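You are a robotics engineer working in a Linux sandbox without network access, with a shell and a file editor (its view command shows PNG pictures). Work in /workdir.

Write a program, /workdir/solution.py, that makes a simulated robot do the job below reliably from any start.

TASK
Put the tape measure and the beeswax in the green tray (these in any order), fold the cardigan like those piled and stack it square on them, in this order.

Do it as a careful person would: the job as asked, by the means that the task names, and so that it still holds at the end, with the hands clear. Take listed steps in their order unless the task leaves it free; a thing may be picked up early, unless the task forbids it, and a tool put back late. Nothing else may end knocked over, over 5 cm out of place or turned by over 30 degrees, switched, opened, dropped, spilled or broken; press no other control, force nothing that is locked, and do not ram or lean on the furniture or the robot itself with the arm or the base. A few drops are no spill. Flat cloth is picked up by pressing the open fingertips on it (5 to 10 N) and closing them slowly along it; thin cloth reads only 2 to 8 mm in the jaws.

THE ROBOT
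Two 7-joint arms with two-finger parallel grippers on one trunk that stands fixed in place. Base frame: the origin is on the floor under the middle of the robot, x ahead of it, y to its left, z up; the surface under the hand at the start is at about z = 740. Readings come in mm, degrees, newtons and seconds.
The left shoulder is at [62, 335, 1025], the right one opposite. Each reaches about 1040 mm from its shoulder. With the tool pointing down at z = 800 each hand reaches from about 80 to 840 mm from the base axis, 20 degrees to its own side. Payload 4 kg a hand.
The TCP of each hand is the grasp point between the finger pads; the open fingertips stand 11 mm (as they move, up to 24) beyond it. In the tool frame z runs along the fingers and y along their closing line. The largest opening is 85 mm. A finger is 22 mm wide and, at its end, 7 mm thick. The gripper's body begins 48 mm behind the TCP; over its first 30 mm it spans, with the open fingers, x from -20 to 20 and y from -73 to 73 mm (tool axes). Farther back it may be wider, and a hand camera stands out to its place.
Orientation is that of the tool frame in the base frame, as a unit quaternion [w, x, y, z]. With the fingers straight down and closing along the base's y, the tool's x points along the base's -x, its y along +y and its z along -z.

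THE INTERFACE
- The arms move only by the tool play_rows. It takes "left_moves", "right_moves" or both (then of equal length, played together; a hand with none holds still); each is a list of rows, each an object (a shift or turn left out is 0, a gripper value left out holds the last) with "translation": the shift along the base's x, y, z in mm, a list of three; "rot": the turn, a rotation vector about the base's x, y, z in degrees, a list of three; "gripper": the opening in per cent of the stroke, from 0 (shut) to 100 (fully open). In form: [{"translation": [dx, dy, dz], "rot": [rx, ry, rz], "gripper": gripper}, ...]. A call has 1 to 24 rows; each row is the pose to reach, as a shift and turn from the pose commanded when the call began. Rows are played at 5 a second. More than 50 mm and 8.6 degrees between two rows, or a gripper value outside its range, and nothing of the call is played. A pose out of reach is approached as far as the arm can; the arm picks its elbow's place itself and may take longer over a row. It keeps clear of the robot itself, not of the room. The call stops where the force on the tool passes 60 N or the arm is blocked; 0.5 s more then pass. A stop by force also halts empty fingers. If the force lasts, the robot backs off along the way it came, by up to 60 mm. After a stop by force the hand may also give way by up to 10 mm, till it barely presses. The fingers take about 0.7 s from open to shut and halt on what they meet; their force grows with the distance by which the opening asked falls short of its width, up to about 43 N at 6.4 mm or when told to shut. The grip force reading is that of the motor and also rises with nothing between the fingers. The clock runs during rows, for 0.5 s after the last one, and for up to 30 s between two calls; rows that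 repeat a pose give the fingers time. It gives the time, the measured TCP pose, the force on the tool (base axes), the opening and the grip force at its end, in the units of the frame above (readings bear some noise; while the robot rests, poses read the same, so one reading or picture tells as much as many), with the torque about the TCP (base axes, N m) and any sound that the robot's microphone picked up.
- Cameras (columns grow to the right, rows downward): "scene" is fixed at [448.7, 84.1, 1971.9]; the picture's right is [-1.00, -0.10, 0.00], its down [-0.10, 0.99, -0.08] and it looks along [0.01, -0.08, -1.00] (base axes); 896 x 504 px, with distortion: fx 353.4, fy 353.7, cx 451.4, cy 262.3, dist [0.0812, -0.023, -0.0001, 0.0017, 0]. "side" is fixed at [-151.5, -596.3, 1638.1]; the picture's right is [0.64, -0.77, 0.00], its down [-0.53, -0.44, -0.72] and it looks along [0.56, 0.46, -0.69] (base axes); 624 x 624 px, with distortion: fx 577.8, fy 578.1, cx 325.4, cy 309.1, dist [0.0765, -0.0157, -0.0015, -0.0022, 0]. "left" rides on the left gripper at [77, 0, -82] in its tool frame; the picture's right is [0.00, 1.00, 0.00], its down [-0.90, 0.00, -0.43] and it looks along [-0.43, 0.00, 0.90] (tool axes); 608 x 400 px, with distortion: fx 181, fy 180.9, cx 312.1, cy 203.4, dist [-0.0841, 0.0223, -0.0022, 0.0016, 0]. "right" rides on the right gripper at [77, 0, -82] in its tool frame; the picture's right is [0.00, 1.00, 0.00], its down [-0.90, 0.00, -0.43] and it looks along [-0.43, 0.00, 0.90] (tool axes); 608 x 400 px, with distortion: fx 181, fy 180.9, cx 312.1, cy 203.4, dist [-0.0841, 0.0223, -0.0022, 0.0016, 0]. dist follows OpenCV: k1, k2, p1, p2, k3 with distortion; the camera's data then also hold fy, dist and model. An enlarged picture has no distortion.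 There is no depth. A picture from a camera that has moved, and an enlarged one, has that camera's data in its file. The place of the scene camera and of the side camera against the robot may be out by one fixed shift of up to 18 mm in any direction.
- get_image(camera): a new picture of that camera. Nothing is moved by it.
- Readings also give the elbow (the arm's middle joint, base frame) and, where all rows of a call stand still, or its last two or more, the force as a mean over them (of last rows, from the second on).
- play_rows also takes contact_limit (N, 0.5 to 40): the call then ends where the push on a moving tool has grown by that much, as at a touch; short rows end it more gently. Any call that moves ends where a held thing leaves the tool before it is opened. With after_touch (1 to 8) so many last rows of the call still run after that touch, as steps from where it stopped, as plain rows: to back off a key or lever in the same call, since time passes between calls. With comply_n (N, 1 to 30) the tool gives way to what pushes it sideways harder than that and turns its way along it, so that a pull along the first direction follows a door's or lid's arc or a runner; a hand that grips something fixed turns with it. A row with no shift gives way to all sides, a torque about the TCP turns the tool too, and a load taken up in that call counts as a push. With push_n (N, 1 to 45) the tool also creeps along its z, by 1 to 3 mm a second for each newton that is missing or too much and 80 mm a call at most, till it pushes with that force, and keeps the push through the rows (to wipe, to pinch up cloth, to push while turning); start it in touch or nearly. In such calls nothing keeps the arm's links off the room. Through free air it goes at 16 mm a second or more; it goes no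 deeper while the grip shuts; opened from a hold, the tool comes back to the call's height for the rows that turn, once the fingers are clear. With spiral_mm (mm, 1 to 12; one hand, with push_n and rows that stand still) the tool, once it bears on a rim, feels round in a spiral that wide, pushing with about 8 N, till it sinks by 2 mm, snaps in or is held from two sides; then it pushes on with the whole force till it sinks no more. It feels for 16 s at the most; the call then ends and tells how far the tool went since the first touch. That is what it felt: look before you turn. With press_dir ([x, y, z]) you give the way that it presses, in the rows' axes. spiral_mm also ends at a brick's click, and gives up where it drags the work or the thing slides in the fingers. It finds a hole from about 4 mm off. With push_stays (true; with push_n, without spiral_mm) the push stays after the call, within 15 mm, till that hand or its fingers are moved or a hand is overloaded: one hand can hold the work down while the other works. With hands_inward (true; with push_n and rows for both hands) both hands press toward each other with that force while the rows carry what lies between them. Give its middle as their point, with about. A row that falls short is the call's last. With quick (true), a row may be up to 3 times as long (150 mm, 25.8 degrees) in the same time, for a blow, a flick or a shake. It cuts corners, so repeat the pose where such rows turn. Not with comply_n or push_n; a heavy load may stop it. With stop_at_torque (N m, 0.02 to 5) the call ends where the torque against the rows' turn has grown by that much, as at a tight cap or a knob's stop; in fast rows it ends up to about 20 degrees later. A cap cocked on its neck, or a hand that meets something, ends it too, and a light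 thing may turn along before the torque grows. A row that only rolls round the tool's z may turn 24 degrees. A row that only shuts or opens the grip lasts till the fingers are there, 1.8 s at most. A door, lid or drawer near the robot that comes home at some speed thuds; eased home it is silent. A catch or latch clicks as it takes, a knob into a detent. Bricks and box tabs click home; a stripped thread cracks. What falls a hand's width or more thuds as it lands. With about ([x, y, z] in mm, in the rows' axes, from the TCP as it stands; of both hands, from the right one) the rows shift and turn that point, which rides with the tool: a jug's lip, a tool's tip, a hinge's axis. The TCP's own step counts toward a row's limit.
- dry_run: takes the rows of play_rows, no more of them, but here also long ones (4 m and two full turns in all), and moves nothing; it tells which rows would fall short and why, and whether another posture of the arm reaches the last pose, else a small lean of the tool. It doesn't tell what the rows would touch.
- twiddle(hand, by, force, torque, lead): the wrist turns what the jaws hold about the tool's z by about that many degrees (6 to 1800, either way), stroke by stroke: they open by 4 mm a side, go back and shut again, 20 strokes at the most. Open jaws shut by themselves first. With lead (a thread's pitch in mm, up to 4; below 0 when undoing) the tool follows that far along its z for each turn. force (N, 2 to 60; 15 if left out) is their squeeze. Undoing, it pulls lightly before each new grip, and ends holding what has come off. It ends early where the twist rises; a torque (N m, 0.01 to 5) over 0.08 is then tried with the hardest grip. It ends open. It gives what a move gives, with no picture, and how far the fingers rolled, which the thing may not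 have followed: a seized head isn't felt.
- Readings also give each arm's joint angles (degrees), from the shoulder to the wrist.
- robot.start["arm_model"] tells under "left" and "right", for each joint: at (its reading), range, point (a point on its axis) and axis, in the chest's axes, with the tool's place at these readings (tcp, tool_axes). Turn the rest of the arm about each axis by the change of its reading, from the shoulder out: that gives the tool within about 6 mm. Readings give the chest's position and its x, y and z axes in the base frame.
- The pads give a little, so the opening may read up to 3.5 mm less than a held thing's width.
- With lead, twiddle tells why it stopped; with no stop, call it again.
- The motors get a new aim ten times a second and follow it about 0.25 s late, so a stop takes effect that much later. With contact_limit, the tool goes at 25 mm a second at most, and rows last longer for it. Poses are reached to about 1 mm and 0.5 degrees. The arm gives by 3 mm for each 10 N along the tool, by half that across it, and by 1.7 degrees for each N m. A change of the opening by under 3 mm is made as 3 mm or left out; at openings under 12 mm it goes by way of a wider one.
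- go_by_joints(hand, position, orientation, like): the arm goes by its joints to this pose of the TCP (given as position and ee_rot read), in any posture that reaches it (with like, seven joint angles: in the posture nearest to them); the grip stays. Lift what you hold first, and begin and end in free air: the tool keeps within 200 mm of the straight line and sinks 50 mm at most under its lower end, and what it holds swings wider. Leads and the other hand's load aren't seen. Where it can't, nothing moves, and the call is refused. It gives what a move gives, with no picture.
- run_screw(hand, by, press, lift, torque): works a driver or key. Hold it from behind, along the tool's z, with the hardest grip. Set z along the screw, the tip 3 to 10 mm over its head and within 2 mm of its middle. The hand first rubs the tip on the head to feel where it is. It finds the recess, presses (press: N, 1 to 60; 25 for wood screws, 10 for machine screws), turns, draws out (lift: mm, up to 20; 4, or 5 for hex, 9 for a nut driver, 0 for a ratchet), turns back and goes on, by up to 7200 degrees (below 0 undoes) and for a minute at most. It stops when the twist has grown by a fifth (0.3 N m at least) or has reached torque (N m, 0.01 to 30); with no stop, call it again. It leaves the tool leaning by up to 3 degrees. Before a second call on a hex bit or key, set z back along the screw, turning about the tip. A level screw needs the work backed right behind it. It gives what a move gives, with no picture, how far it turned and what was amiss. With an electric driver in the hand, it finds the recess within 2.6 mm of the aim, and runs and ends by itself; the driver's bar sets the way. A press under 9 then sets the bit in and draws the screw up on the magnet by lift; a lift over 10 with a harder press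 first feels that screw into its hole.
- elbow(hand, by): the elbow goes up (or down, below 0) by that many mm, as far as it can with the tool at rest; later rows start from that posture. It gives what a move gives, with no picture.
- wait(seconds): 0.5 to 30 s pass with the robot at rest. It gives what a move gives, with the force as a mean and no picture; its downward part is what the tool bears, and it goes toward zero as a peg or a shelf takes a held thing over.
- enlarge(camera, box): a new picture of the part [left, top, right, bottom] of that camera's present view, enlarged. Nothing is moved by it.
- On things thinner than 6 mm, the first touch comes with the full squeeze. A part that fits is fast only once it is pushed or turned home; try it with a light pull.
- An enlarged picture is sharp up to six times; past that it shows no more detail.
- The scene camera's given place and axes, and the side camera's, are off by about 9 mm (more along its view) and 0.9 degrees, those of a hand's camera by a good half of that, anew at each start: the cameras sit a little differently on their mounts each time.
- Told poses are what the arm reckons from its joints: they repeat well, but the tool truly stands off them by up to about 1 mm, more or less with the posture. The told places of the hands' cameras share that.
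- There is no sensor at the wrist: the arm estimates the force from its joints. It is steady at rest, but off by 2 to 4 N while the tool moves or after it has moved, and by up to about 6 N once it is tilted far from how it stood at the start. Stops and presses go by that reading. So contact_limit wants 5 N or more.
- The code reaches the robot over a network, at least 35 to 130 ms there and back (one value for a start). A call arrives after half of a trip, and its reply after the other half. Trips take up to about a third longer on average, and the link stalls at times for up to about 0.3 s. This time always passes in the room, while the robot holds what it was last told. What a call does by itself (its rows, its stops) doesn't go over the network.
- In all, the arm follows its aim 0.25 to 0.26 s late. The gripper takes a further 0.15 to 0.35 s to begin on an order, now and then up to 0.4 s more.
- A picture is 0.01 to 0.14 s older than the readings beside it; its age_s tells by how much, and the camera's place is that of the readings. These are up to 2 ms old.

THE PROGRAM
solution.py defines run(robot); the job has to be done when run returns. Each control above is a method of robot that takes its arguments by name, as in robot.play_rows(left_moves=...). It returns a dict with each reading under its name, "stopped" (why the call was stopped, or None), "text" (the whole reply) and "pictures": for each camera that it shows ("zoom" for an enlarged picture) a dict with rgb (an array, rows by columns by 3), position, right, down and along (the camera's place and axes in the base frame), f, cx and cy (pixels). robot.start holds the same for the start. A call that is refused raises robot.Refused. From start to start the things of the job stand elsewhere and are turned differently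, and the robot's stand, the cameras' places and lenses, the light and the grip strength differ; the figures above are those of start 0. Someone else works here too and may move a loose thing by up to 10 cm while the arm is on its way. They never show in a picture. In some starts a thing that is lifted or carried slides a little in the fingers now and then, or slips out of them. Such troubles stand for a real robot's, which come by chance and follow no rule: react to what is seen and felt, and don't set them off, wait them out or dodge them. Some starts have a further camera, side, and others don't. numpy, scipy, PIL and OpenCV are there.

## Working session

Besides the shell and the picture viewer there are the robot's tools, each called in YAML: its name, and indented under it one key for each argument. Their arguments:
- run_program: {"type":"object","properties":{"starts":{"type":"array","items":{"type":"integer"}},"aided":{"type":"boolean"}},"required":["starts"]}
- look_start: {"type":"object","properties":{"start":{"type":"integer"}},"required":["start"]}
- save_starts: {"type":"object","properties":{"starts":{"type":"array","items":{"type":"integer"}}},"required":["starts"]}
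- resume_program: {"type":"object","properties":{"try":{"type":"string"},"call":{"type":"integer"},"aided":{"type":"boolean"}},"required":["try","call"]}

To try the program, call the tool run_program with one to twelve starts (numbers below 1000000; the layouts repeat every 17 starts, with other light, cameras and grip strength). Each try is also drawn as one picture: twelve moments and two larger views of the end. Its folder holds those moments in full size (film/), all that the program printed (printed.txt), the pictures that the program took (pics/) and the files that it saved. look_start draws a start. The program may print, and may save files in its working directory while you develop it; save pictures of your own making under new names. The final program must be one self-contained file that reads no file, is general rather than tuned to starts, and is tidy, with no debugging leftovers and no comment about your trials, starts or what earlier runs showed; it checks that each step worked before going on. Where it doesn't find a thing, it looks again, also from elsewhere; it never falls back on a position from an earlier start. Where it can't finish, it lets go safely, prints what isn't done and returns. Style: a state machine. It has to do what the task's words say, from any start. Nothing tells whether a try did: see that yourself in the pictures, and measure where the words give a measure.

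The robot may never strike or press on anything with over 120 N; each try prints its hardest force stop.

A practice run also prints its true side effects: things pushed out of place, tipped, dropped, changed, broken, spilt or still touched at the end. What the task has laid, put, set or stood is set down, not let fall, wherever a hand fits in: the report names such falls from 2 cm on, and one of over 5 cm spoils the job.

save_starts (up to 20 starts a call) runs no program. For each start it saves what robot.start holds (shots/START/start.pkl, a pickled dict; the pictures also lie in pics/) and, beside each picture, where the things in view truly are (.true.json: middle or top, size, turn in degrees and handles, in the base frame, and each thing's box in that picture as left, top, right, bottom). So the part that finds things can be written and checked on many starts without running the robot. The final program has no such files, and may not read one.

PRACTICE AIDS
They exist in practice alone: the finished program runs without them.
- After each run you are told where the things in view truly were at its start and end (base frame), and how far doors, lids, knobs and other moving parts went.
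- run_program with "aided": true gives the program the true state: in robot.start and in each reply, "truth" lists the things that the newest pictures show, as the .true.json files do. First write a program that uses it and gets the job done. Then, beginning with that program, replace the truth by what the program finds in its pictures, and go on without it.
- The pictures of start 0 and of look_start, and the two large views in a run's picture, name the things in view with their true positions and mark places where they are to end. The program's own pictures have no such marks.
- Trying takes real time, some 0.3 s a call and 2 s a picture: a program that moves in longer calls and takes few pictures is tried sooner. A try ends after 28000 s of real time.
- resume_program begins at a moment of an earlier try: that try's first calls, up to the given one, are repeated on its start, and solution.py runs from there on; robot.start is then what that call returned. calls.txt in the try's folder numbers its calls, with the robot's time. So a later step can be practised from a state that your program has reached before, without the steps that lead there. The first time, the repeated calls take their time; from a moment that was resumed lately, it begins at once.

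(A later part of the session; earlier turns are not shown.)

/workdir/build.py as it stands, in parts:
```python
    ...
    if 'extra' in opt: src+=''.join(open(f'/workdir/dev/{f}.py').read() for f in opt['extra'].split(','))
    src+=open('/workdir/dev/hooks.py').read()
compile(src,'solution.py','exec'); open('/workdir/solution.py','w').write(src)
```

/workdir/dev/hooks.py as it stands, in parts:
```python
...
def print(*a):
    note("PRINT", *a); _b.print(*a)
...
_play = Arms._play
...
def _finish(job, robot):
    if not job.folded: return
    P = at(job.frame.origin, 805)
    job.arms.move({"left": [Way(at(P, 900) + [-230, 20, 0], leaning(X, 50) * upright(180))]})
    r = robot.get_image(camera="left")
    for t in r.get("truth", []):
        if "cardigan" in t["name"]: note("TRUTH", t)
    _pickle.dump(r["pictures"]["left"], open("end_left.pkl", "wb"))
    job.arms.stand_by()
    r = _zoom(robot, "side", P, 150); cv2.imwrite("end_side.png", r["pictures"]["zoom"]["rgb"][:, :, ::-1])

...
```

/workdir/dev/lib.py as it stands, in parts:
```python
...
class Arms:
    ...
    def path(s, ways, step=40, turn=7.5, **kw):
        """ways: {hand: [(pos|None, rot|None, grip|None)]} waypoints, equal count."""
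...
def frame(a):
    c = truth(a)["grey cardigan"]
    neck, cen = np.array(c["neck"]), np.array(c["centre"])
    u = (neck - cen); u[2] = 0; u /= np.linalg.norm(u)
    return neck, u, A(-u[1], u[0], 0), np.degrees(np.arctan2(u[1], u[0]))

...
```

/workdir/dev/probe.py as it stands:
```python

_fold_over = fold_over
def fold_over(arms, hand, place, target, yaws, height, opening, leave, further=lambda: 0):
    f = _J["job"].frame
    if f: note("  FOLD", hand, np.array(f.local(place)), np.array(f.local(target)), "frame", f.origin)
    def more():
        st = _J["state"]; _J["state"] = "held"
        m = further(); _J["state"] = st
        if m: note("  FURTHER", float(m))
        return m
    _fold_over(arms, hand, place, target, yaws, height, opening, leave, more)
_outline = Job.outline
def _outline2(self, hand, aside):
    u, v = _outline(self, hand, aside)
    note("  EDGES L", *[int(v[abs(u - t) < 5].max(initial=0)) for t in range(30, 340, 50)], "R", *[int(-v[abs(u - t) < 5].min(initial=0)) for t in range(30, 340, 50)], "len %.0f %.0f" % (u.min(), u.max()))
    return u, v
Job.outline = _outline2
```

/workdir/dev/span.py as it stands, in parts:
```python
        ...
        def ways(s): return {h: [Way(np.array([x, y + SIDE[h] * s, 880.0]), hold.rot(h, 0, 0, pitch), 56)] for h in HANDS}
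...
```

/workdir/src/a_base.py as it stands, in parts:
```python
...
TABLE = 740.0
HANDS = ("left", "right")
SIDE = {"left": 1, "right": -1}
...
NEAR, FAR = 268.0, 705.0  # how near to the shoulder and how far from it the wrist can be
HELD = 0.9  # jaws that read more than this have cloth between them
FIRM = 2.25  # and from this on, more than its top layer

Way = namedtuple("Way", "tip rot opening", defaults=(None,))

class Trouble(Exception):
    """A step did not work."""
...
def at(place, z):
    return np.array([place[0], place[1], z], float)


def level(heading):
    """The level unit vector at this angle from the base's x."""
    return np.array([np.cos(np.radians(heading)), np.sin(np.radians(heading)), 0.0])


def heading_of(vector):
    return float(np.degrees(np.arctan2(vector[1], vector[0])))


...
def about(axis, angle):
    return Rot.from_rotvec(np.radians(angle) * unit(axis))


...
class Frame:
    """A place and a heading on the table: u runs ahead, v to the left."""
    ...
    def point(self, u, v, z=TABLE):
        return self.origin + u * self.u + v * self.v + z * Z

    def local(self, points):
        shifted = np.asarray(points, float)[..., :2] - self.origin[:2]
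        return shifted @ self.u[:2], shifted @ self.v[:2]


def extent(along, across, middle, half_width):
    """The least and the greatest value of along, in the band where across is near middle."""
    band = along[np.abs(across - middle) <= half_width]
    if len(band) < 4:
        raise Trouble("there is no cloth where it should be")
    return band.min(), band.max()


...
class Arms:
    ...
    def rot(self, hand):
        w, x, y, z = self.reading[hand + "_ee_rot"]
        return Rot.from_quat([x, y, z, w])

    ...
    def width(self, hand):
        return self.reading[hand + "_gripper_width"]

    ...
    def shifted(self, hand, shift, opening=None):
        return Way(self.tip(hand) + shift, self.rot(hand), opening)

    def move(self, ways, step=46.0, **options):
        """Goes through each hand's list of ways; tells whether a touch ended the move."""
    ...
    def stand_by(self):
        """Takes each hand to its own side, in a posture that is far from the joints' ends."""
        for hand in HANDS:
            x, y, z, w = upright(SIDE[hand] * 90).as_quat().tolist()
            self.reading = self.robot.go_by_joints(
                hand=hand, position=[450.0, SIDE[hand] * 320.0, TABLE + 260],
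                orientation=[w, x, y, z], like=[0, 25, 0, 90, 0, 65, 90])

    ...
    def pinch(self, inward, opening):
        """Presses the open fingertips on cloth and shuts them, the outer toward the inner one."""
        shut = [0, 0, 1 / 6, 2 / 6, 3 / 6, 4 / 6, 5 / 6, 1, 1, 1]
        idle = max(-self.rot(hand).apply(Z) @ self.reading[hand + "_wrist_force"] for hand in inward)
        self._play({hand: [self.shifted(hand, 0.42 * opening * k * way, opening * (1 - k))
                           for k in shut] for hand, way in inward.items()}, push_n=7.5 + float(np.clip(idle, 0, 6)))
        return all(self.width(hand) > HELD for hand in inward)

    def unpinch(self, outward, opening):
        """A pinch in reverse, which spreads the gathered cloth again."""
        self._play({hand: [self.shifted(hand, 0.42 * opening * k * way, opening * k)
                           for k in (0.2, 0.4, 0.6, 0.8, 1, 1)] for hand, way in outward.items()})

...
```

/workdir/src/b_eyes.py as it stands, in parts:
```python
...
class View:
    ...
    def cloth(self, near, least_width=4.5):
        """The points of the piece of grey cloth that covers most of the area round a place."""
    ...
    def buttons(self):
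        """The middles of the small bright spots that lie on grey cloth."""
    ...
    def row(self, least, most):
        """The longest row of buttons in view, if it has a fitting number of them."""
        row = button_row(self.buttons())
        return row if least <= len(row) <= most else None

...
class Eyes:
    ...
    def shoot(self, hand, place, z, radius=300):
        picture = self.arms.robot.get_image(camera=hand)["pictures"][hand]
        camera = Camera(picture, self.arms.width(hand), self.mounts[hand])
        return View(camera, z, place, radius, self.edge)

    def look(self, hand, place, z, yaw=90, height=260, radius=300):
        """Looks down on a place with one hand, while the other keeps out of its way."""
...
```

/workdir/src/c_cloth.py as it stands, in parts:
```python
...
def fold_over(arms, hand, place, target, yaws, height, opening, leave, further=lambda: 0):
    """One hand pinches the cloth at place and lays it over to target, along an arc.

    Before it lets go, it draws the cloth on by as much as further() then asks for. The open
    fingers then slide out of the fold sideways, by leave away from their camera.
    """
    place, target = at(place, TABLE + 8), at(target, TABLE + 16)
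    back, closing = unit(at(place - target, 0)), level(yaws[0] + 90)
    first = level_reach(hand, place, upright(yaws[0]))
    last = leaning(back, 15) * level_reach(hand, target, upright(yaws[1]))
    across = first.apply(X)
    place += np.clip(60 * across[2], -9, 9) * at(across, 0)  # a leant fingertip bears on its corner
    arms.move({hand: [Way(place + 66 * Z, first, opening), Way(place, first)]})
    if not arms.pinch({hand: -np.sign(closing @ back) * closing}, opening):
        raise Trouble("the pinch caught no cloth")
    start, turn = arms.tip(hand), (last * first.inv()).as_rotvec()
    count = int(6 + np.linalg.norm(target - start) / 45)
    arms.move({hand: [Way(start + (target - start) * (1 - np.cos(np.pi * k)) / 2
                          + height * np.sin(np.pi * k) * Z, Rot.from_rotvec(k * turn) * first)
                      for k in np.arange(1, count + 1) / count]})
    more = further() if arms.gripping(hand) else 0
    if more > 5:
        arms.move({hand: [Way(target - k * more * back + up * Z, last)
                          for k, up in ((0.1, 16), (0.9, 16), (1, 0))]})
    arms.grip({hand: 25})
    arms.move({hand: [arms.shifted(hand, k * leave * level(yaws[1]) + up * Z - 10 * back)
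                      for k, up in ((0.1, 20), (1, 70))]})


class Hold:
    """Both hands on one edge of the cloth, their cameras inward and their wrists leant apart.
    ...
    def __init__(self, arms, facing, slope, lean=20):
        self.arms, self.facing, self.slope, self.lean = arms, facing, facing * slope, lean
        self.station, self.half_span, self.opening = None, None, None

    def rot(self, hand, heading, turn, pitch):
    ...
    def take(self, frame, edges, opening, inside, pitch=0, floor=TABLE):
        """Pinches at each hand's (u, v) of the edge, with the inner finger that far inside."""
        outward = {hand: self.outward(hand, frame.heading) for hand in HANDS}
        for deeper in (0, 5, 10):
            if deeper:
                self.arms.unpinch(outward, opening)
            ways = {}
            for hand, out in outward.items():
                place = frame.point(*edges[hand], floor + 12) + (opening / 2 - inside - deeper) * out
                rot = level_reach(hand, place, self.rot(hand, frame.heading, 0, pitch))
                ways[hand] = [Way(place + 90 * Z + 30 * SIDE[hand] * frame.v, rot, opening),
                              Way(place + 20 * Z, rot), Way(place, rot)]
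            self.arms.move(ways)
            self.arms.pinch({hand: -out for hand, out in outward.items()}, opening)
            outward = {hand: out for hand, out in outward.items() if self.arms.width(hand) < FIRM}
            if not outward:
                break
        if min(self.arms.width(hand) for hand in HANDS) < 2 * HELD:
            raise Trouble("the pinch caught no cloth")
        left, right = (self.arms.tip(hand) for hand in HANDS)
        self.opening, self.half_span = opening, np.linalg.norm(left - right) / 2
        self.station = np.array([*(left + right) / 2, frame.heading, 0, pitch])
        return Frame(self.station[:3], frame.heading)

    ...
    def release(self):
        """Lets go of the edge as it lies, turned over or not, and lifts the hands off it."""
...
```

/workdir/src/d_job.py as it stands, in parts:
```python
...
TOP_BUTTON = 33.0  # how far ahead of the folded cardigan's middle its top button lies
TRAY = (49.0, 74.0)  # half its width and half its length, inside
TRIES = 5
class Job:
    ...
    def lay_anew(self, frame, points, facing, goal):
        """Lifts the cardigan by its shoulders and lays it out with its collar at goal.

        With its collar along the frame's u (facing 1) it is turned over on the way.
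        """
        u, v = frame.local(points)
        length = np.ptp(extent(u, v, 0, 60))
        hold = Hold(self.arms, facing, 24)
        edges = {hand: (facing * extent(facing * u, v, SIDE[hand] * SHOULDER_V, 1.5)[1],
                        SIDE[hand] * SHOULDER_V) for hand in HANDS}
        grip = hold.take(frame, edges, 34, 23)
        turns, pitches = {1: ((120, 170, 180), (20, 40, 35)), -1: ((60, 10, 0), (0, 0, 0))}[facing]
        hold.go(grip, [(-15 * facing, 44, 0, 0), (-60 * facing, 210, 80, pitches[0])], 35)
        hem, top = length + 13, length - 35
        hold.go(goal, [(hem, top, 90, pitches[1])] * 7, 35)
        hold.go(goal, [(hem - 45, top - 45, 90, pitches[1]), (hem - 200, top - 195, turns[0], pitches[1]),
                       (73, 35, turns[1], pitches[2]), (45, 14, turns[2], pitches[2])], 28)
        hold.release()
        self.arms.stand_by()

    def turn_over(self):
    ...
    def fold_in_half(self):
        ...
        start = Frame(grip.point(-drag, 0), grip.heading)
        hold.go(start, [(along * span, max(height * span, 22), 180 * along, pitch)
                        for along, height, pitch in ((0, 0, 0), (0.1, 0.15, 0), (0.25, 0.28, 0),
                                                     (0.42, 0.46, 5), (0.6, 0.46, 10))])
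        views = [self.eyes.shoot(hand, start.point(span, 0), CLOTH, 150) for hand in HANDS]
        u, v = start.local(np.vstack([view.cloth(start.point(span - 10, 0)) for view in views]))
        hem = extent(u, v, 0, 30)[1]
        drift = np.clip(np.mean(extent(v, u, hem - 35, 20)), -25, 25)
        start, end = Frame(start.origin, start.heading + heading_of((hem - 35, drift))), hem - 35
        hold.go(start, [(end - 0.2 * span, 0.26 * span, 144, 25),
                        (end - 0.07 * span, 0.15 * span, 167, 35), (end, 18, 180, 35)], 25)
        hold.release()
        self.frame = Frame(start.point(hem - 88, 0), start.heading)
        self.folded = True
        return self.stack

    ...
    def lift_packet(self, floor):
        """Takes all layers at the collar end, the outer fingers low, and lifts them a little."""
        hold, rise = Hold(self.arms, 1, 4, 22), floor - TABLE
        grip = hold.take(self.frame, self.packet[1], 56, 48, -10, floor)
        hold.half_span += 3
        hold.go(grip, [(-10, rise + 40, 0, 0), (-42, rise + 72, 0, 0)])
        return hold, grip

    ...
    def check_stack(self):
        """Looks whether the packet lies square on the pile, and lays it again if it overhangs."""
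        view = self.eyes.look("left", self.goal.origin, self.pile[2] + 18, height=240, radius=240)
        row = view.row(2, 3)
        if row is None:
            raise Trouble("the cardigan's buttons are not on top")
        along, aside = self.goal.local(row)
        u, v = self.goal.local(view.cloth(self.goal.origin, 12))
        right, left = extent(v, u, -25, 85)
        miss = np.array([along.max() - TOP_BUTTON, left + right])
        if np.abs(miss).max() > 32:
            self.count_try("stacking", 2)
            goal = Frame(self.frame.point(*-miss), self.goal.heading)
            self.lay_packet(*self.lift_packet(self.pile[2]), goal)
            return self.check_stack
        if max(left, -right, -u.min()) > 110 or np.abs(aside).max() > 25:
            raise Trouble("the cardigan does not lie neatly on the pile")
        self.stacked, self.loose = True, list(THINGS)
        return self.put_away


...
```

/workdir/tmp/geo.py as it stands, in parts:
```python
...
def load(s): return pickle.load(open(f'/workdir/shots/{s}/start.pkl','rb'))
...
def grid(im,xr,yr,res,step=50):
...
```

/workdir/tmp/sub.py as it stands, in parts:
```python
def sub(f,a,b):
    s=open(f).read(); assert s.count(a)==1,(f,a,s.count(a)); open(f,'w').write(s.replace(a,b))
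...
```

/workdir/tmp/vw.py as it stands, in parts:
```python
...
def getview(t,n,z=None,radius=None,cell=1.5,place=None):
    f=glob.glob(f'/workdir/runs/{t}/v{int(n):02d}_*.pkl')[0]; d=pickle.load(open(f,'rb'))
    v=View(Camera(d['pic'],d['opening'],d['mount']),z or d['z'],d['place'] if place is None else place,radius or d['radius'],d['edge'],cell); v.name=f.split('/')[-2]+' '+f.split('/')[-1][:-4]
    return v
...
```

View /workdir/tmp/a.png

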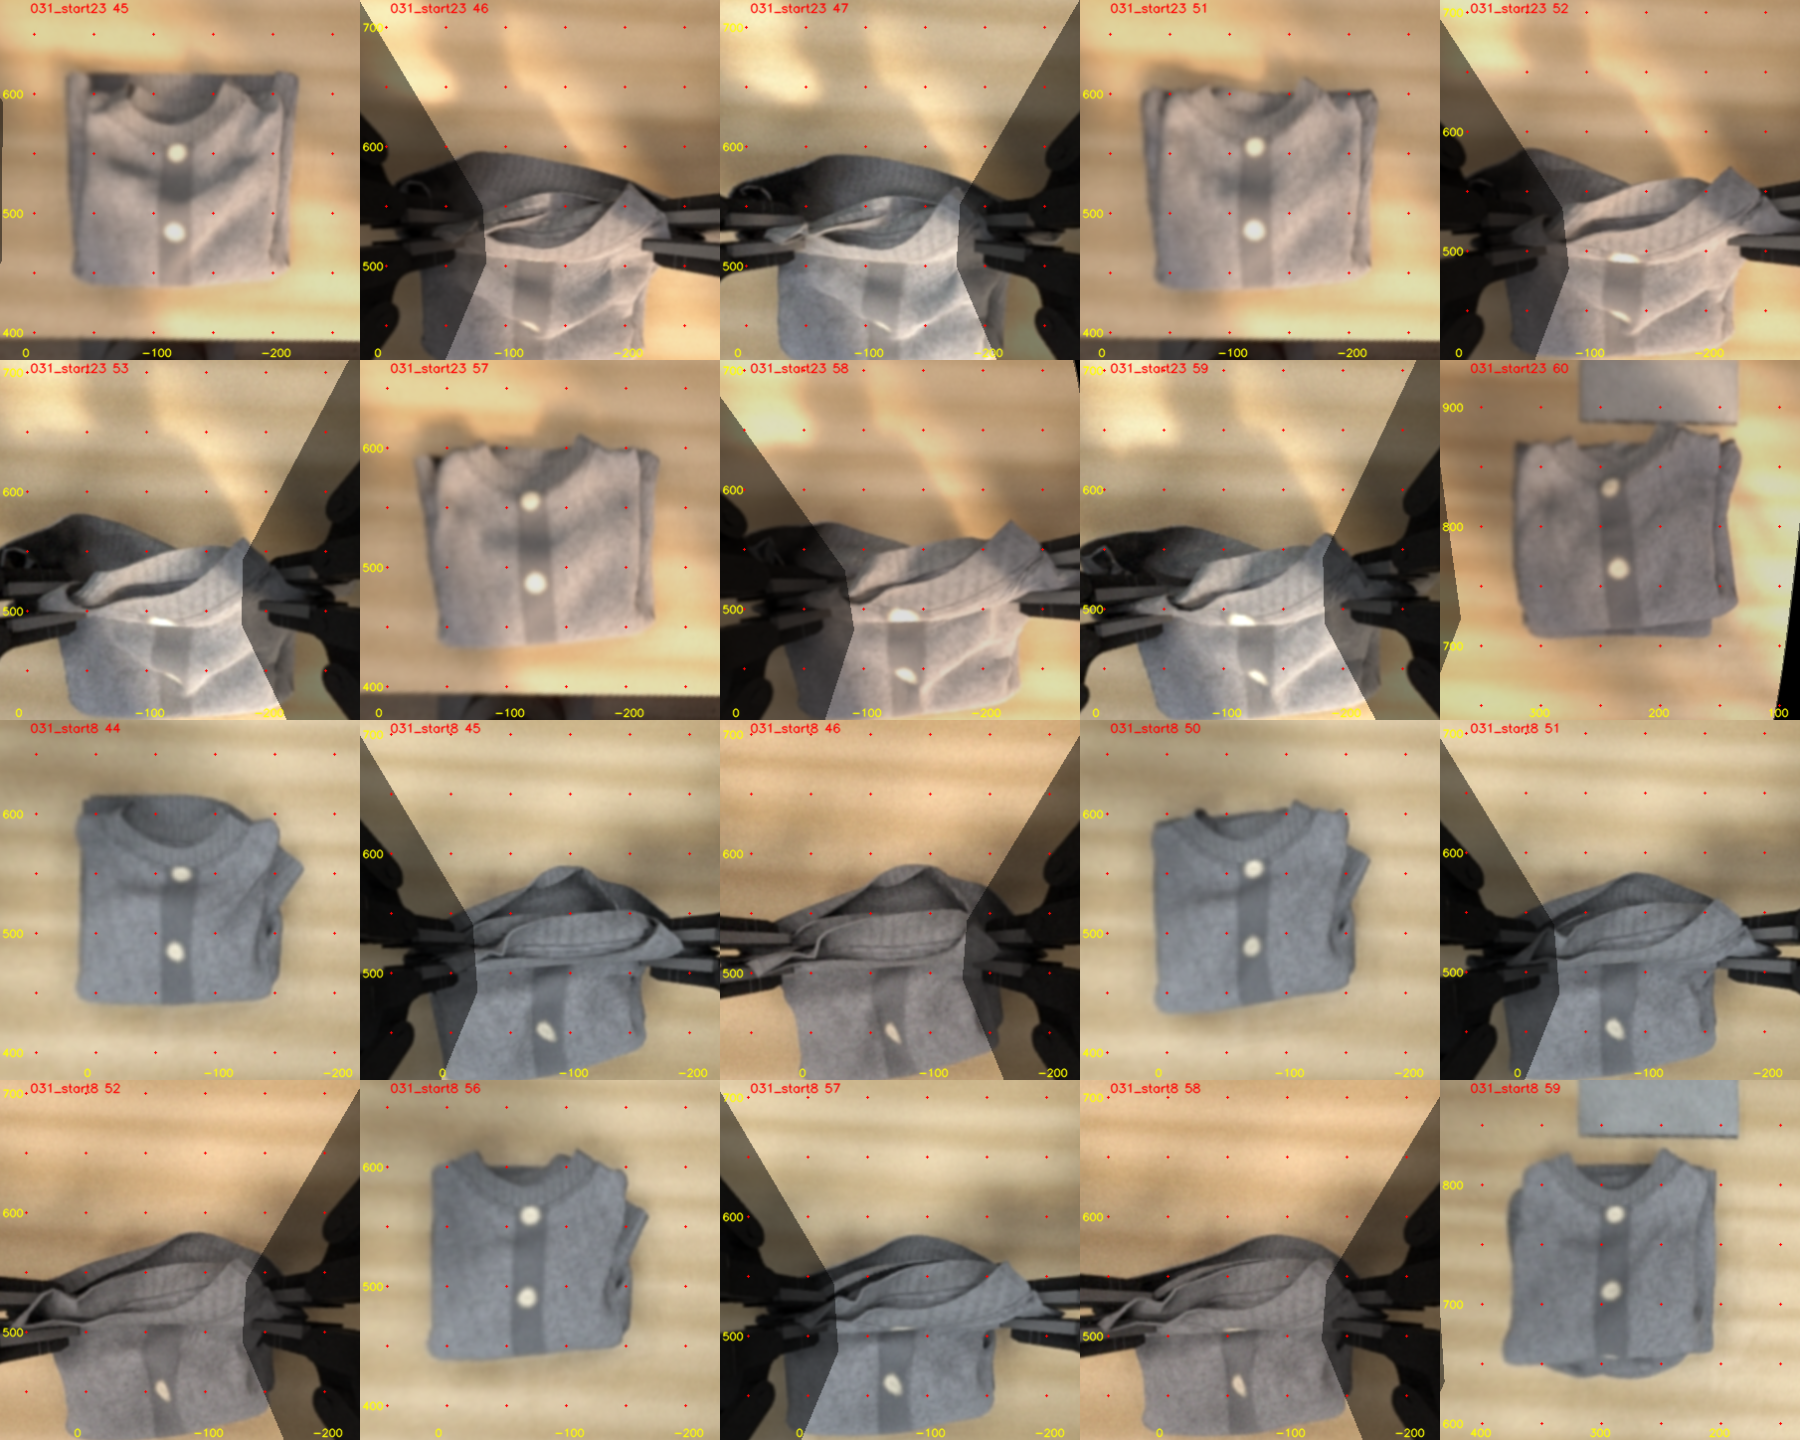

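```bash
cd /workdir; cat > tmp/raw.py <<'E'
"""raw.py TRY:n,n [box=l,t,r,b] [c=]: raw hand pictures"""
import sys,glob,pickle,cv2,numpy as np
sys.path.insert(0,'/workdir/tmp')
o=dict(a.split('=') for a in sys.argv[1:] if '=' in a); ims=[]
l,t_,r,b=map(int,o.get('box','160,0,460,300').split(',')); k=float(o.get('k',1.5)); c=int(o.get('c',4))
for a in sys.argv[1:]:
    if '=' in a: continue
    t,ns=a.split(':')
    fs=[f for n in ns.split(',') for f in sorted(glob.glob(f'/workdir/runs/{t}/v{int(n):02d}_*.pkl' if n.isdigit() else f'/workdir/runs/{t}/v*_{n}*.pkl'))]
    for f in fs:
        p=pickle.load(open(f,'rb'))['pic']['rgb'][t_:b,l:r,::-1].astype(np.float32)
        p=np.clip(255*(p/np.percentile(p,92)*0.85)**0.8,0,255).astype(np.uint8)
        p=cv2.resize(p,None,fx=k,fy=k,interpolation=cv2.INTER_CUBIC); cv2.putText(p,t+' '+f.split('/')[-1][:-4],(4,14),0,0.45,(0,0,255),1,cv2.LINE_AA); ims.append(p)
ims+=[ims[0]*0]*(-len(ims)%c)
cv2.imwrite('/workdir/tmp/a.png',np.vstack([np.hstack(ims[i:i+c]) for i in range(0,len(ims),c)]))
E
python3 tmp/raw.py 031_start18:46,47 031_start19:46,47 031_start22:47,48 $(for s in 10 32 26; do echo 031_start$s:$(ls runs/031_start$s/v*_stack.pkl | grep -v check | tail -2 | sed 's/.*v\([0-9]*\)_.*/\1/' | paste -sd,); done) box=160,60,460,360
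```

```text
(no output)
```

View /workdir/tmp/a.png

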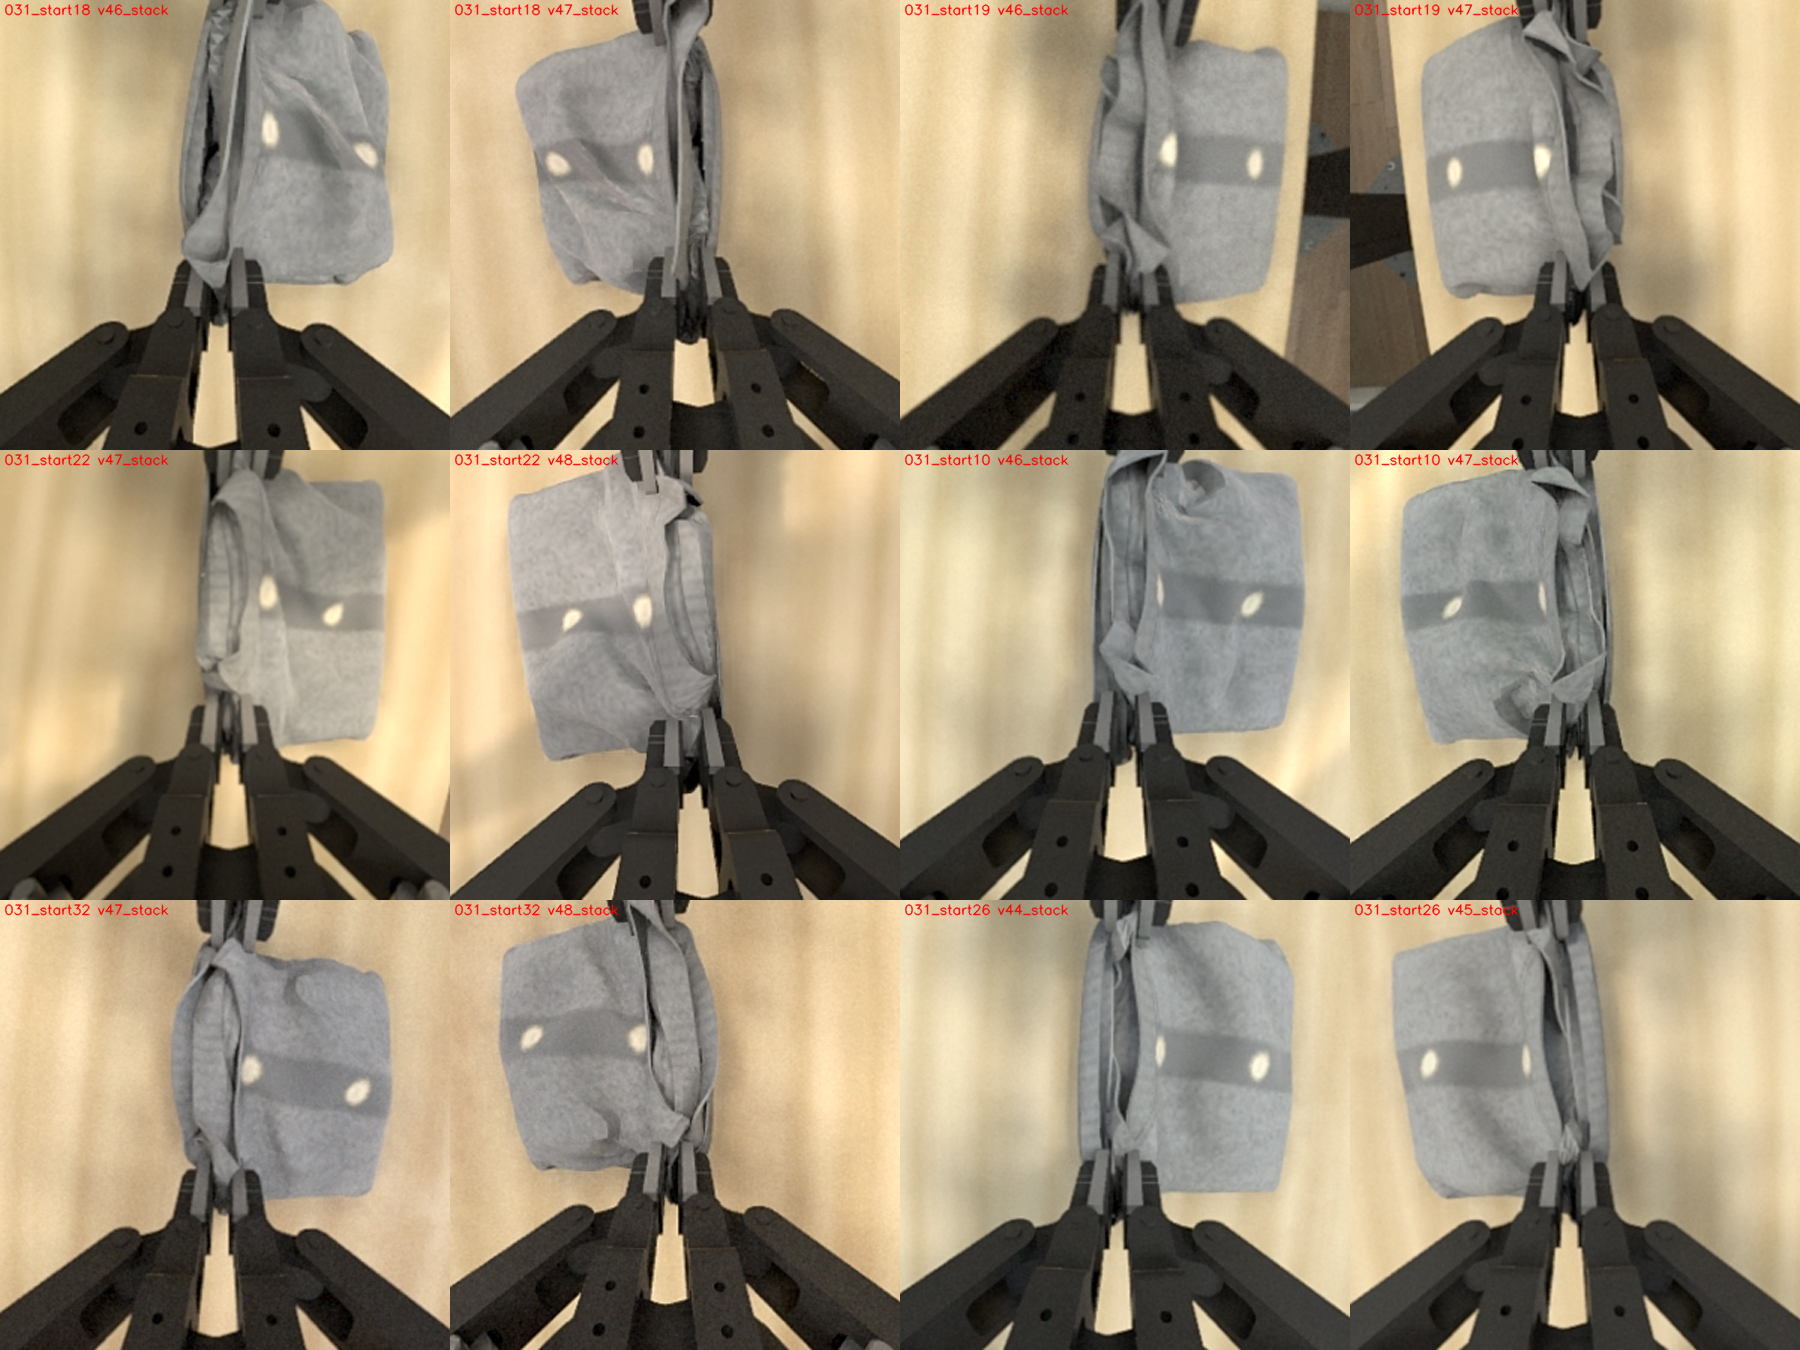

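```bash
cd /workdir; cat > tmp/pw.py <<'E'
import sys,glob,re,collections
R=collections.defaultdict(list)
for d in sorted(x for a in sys.argv[1:] for x in glob.glob(f'/workdir/runs/{a}_*')):
    k=None; st=''
    for l in open(d+'/log.txt'):
        if l.startswith('STATE'): st=l.split()[1]; k=None
        m=re.match(r'  FOLD (\w+) \[ *([-\d.]+) +([-\d.]+) *\] \[ *([-\d.]+)',l)
        if m: k=m[1][0]+('sleeve' if float(m[4])==68 else 'cuff' if float(m[4])==75 else 'shoulder' if float(m[4])<120 else 'side')
        if 'push_n' in l: R[k or st]+=[float(x) for x in re.findall(r' w([\d.]+)',l)]
for k,v in R.items(): print(k,len(v),sorted(v)[:14],'median',sorted(v)[len(v)//2])
E
python3 tmp/pw.py 029 030 031; cat tmp/sub.py
```

```text
turn_over 88 [0.0, 1.6, 2.0, 2.0, 2.0, 2.0, 2.0, 2.0, 2.0, 2.0, 2.0, 2.0, 2.0, 2.0] median 2.8
lsleeve 36 [2.0, 2.1, 2.3, 2.3, 2.3, 2.3, 2.3, 2.3, 2.3, 2.3, 2.4, 2.4, 2.4, 2.4] median 2.5
lshoulder 36 [1.6, 2.0, 2.0, 2.3, 2.4, 2.4, 2.7, 2.7, 2.8, 2.9, 3.0, 3.1, 3.2, 3.2] median 3.3
rsleeve 36 [2.0, 2.1, 2.2, 2.3, 2.3, 2.3, 2.3, 2.3, 2.3, 2.3, 2.3, 2.3, 2.4, 2.4] median 2.4
rshoulder 38 [0.8, 1.6, 2.0, 2.0, 2.0, 2.0, 2.0, 2.0, 2.0, 2.3, 2.3, 2.4, 2.4, 2.4] median 2.9
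fold_in_half 73 [1.7, 2.3, 2.7, 2.8, 2.8, 3.1, 3.1, 3.2, 3.2, 3.2, 3.2, 3.5, 3.5, 3.5] median 5.5
stack 84 [4.3, 4.8, 4.8, 5.3, 5.9, 6.0, 6.1, 6.3, 6.4, 6.4, 6.4, 6.4, 6.4, 6.4] median 7.6
rside 16 [2.0, 2.8, 2.8, 2.8, 2.8, 3.2, 3.2, 3.5, 3.6, 3.6, 4.0, 4.0, 4.0, 4.7] median 3.6
put_away 3 [3.6, 3.6, 3.7] median 3.6
lside 15 [0.0, 1.6, 1.9, 2.0, 2.0, 2.0, 2.0, 2.0, 2.0, 2.0, 2.3, 2.4, 2.4, 2.8] median 2.0
def sub(f,a,b):
    s=open(f).read(); assert s.count(a)==1,(f,a,s.count(a)); open(f,'w').write(s.replace(a,b))
A='/workdir/src/a_base.py'; B='/workdir/src/b_eyes.py'; C='/workdir/src/c_cloth.py'; D='/workdir/src/d_job.py'
```

```bash
cd /workdir; cp -r src tmp/src_031; cat > tmp/e1.py <<'E'
exec(open('/workdir/tmp/sub.py').read())
sub(A,'''HELD = 0.9  # jaws that read more than this have cloth between them
FIRM = 2.25  # and from this on, more than its top layer
''','''HELD = 0.9  # jaws that read more than this have cloth between them
SAFE = 1.8  # from this on, enough of it to lift it by
FIRM = 2.25  # and from this on, more than its top layer
''')
sub(A,'''        idle = max(-self.rot(hand).apply(Z) @ self.reading[hand + "_wrist_force"] for hand in inward)
        self._play({hand: [self.shifted(hand, 0.42 * opening * k * way, opening * (1 - k))
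                           for k in shut] for hand, way in inward.items()}, push_n=7.5 + float(np.clip(idle, 0, 6)))
        return all(self.width(hand) > HELD for hand in inward)
''','''        idle = [-self.rot(hand).apply(Z) @ self.reading[hand + "_wrist_force"] for hand in inward]
        self._play({hand: [self.shifted(hand, 0.42 * opening * k * way, opening * (1 - k))
                           for k in shut] for hand, way in inward.items()},
                   push_n=7.5 + float(np.clip(max(idle), 0, 6)))
''')
sub(C,'''    arms.move({hand: [Way(place + 66 * Z, first, opening), Way(place, first)]})
    if not arms.pinch({hand: -np.sign(closing @ back) * closing}, opening):
        raise Trouble("the pinch caught no cloth")
    start, turn''','''    outward = np.sign(closing @ back) * closing
    for deeper in (0, 8, 16):
        if deeper:
            arms.unpinch({hand: outward}, opening)
        spot = place - deeper * back
        arms.move({hand: [Way(spot + 66 * Z, first, opening), Way(spot, first)]})
        arms.pinch({hand: -outward}, opening)
        if arms.width(hand) >= SAFE:
            break
    else:
        raise Trouble("the pinch caught no cloth")
    target += deeper * back
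    start, turn''')
sub(C,'''        self.station, self.half_span, self.opening = None, None, None
''','''        self.station = self.opening = None
        self.half_span = self.lead = None  # how far left and how far out the left hand holds
''')
sub(C,'''for hand in HANDS) < 2 * HELD:''','''for hand in HANDS) < SAFE:''')
sub(C,'''        self.opening, self.half_span = opening, np.linalg.norm(left - right) / 2
        self.station = np.array([*(left + right) / 2, frame.heading, 0, pitch])
''','''        self.half_span, self.lead = np.array([frame.v, self.facing * frame.u]) @ (left - right) / 2
        self.station, self.opening = np.array([*(left + right) / 2, frame.heading, 0, pitch]), opening
''')
sub(C,'''                for hand in HANDS:
                    tip = [x, y, z] + SIDE[hand] * self.half_span * level(angles[0] + 90)
                    ways[hand].append(Way(tip, self.rot(hand, *angles)))
''','''                turned = about(Z, angles[0]) * about(Y, -self.facing * angles[1])
                left = turned.apply([self.facing * self.lead, self.half_span, 0])
                for hand in HANDS:
                    ways[hand].append(Way([x, y, z] + SIDE[hand] * left, self.rot(hand, *angles)))
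''')
sub(D,'''        start, end = Frame(start.origin, start.heading + heading_of((hem - 35, drift))), hem - 35
''','''        end = min(extent(u, v, drift + aside, 6)[1] for aside in (-48, 48)) - 38
        start = Frame(start.origin, start.heading + heading_of((end, drift)))
''')
sub(D,'''        hold, rise = Hold(self.arms, 1, 4, 22), floor - TABLE
        grip = hold.take(self.frame, self.packet[1], 56, 48, -10, floor)
''','''        hold, rise = Hold(self.arms, 1, 4, 22), floor - TABLE
        more = 5 * min(self.tries["taking the hem"], 2)
        grip = hold.take(self.frame, self.packet[1], 58 + more, 50 + more, -10 - more, floor)
''')
sub(D,'''            hold.release()
            raise Trouble("the hem is not in both hands")''','''            hold.release()
            self.tries["taking the hem"] += 1
            raise Trouble("the hem is not in both hands")''')
sub(D,'''        row = view.row(2, 3)
        if row is None:
            raise Trouble("the cardigan's buttons are not on top")
        along, aside = self.goal.local(row)
''','''        along, aside = self.goal.local(view.buttons())
        on_top = (np.abs(along) < 85) & (np.abs(aside) < 50)
        if not on_top.any():
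            raise Trouble("the cardigan's buttons are not on top")
        top, aside = along[on_top].max(), aside[on_top]
        if len(aside) == 1 and top < 0:
            top += BUTTON_GAP
''')
sub(D,'''np.array([along.max() - TOP_BUTTON, left + right])''','''np.array([top - TOP_BUTTON, left + right])''')
sub(D,'''TRAY = (''','''BUTTON_GAP = 68.0
TRAY = (''')
sub('/workdir/dev/hooks.py','''    P = at(job.frame.origin, 805)
''','''    P = at(job.frame.origin, 805)
    _J["state"] = "far"; job.eyes.look("left", job.frame.point(80, 0), 808, height=200, radius=200)
''')
E
python3 tmp/e1.py; cat >> dev/probe.py <<'E'
_release = Hold.release
def _release2(self):
    st = _J["state"]
    if st == "stack" and self.station[2] > 785:
        _J["state"] = "laid"
        for h in HANDS: _J["job"].eyes.shoot(h, self.station[:3], 808, 150)
        _J["state"] = st
    _release(self)
Hold.release = _release2
E
python3 build.py extra=probe; grep -n "\.pinch(" src/*.py; python3 - <<'E'
exec(open('/workdir/tmp/vw.py').read().split("if __name__")[0])
# hem slant as seen in mid fold
for d in sorted(glob.glob('/workdir/runs/031_*')):
    t=d.split('/')[-1]; fs=sorted(glob.glob(d+'/v*_fold_in_half.pkl'))[-2:]
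    vs=[getview(t+'/',f.split('/')[-1][1:3]) for f in fs]; c=vs[0].grid.mean((0,1)); f=Frame(c,0)
    u,v=f.local(np.vstack([x.cloth(f.point(-10,0)) for x in vs])); hem=extent(u,v,0,30)[1]; dr=np.mean(extent(v,u,hem-35,20))
    print(t,'hem %.0f drift %.0f'%(hem,dr),[round(extent(u,v,dr+a,6)[1]-hem) for a in (65,48,0,-48,-65)],np.round(np.array(extent(v,u,hem-15,8))-dr))
E
```

```text
src/c_cloth.py:21:        arms.pinch({hand: -outward}, opening)
src/c_cloth.py:76:            self.arms.pinch({hand: -out for hand, out in outward.items()}, opening)
031_start10 hem 8 drift 6 [4, 0, -2, -2, -2] [-82.  84.]
031_start18 hem 6 drift -8 [0, 0, -3, -8, -8] [-79.  74.]
031_start19 hem 0 drift -1 [2, 0, -2, -4, -14] [-73.  80.]
031_start20 hem 9 drift -2 [-3, 3, -2, -8, -9] [-68.  67.]
031_start22 hem 9 drift 3 [2, 0, 0, 0, 0] [-80.  86.]
031_start23 hem 6 drift -17 [2, 2, -3, -6, -8] [-98.  98.]
031_start24 hem 6 drift 1 [2, 0, 0, 0, 0] [-82.  82.]
031_start26 hem 6 drift 2 [4, 2, -2, -4, -6] [-89.  88.]
031_start32 hem 5 drift -0 [0, -2, 0, 0, -2] [-78.  76.]
031_start33 hem 6 drift -1 [4, 2, 0, -3, -8] [-77.  79.]
031_start4 hem 4 drift 9 [-2, 0, 0, 0, 0] [-88.  92.]
031_start8 hem 6 drift -8 [0, 0, 0, -14, -26] [-56.  85.]
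```

```bash
cd /workdir; python3 - <<'E'
exec(open('/workdir/tmp/sub.py').read())
sub(D,'''        end = min(extent(u, v, drift + aside, 6)[1] for aside in (-48, 48)) - 38
''','''        left, right = (extent(u, v, drift + SIDE[hand] * 48, 6)[1] for hand in HANDS)
        end = (left + right) / 2 - 39
        hold.lead += np.clip((left - right) / 2, -6, 6)
''')
E
python3 build.py extra=probe
```

```text
(no output)
```

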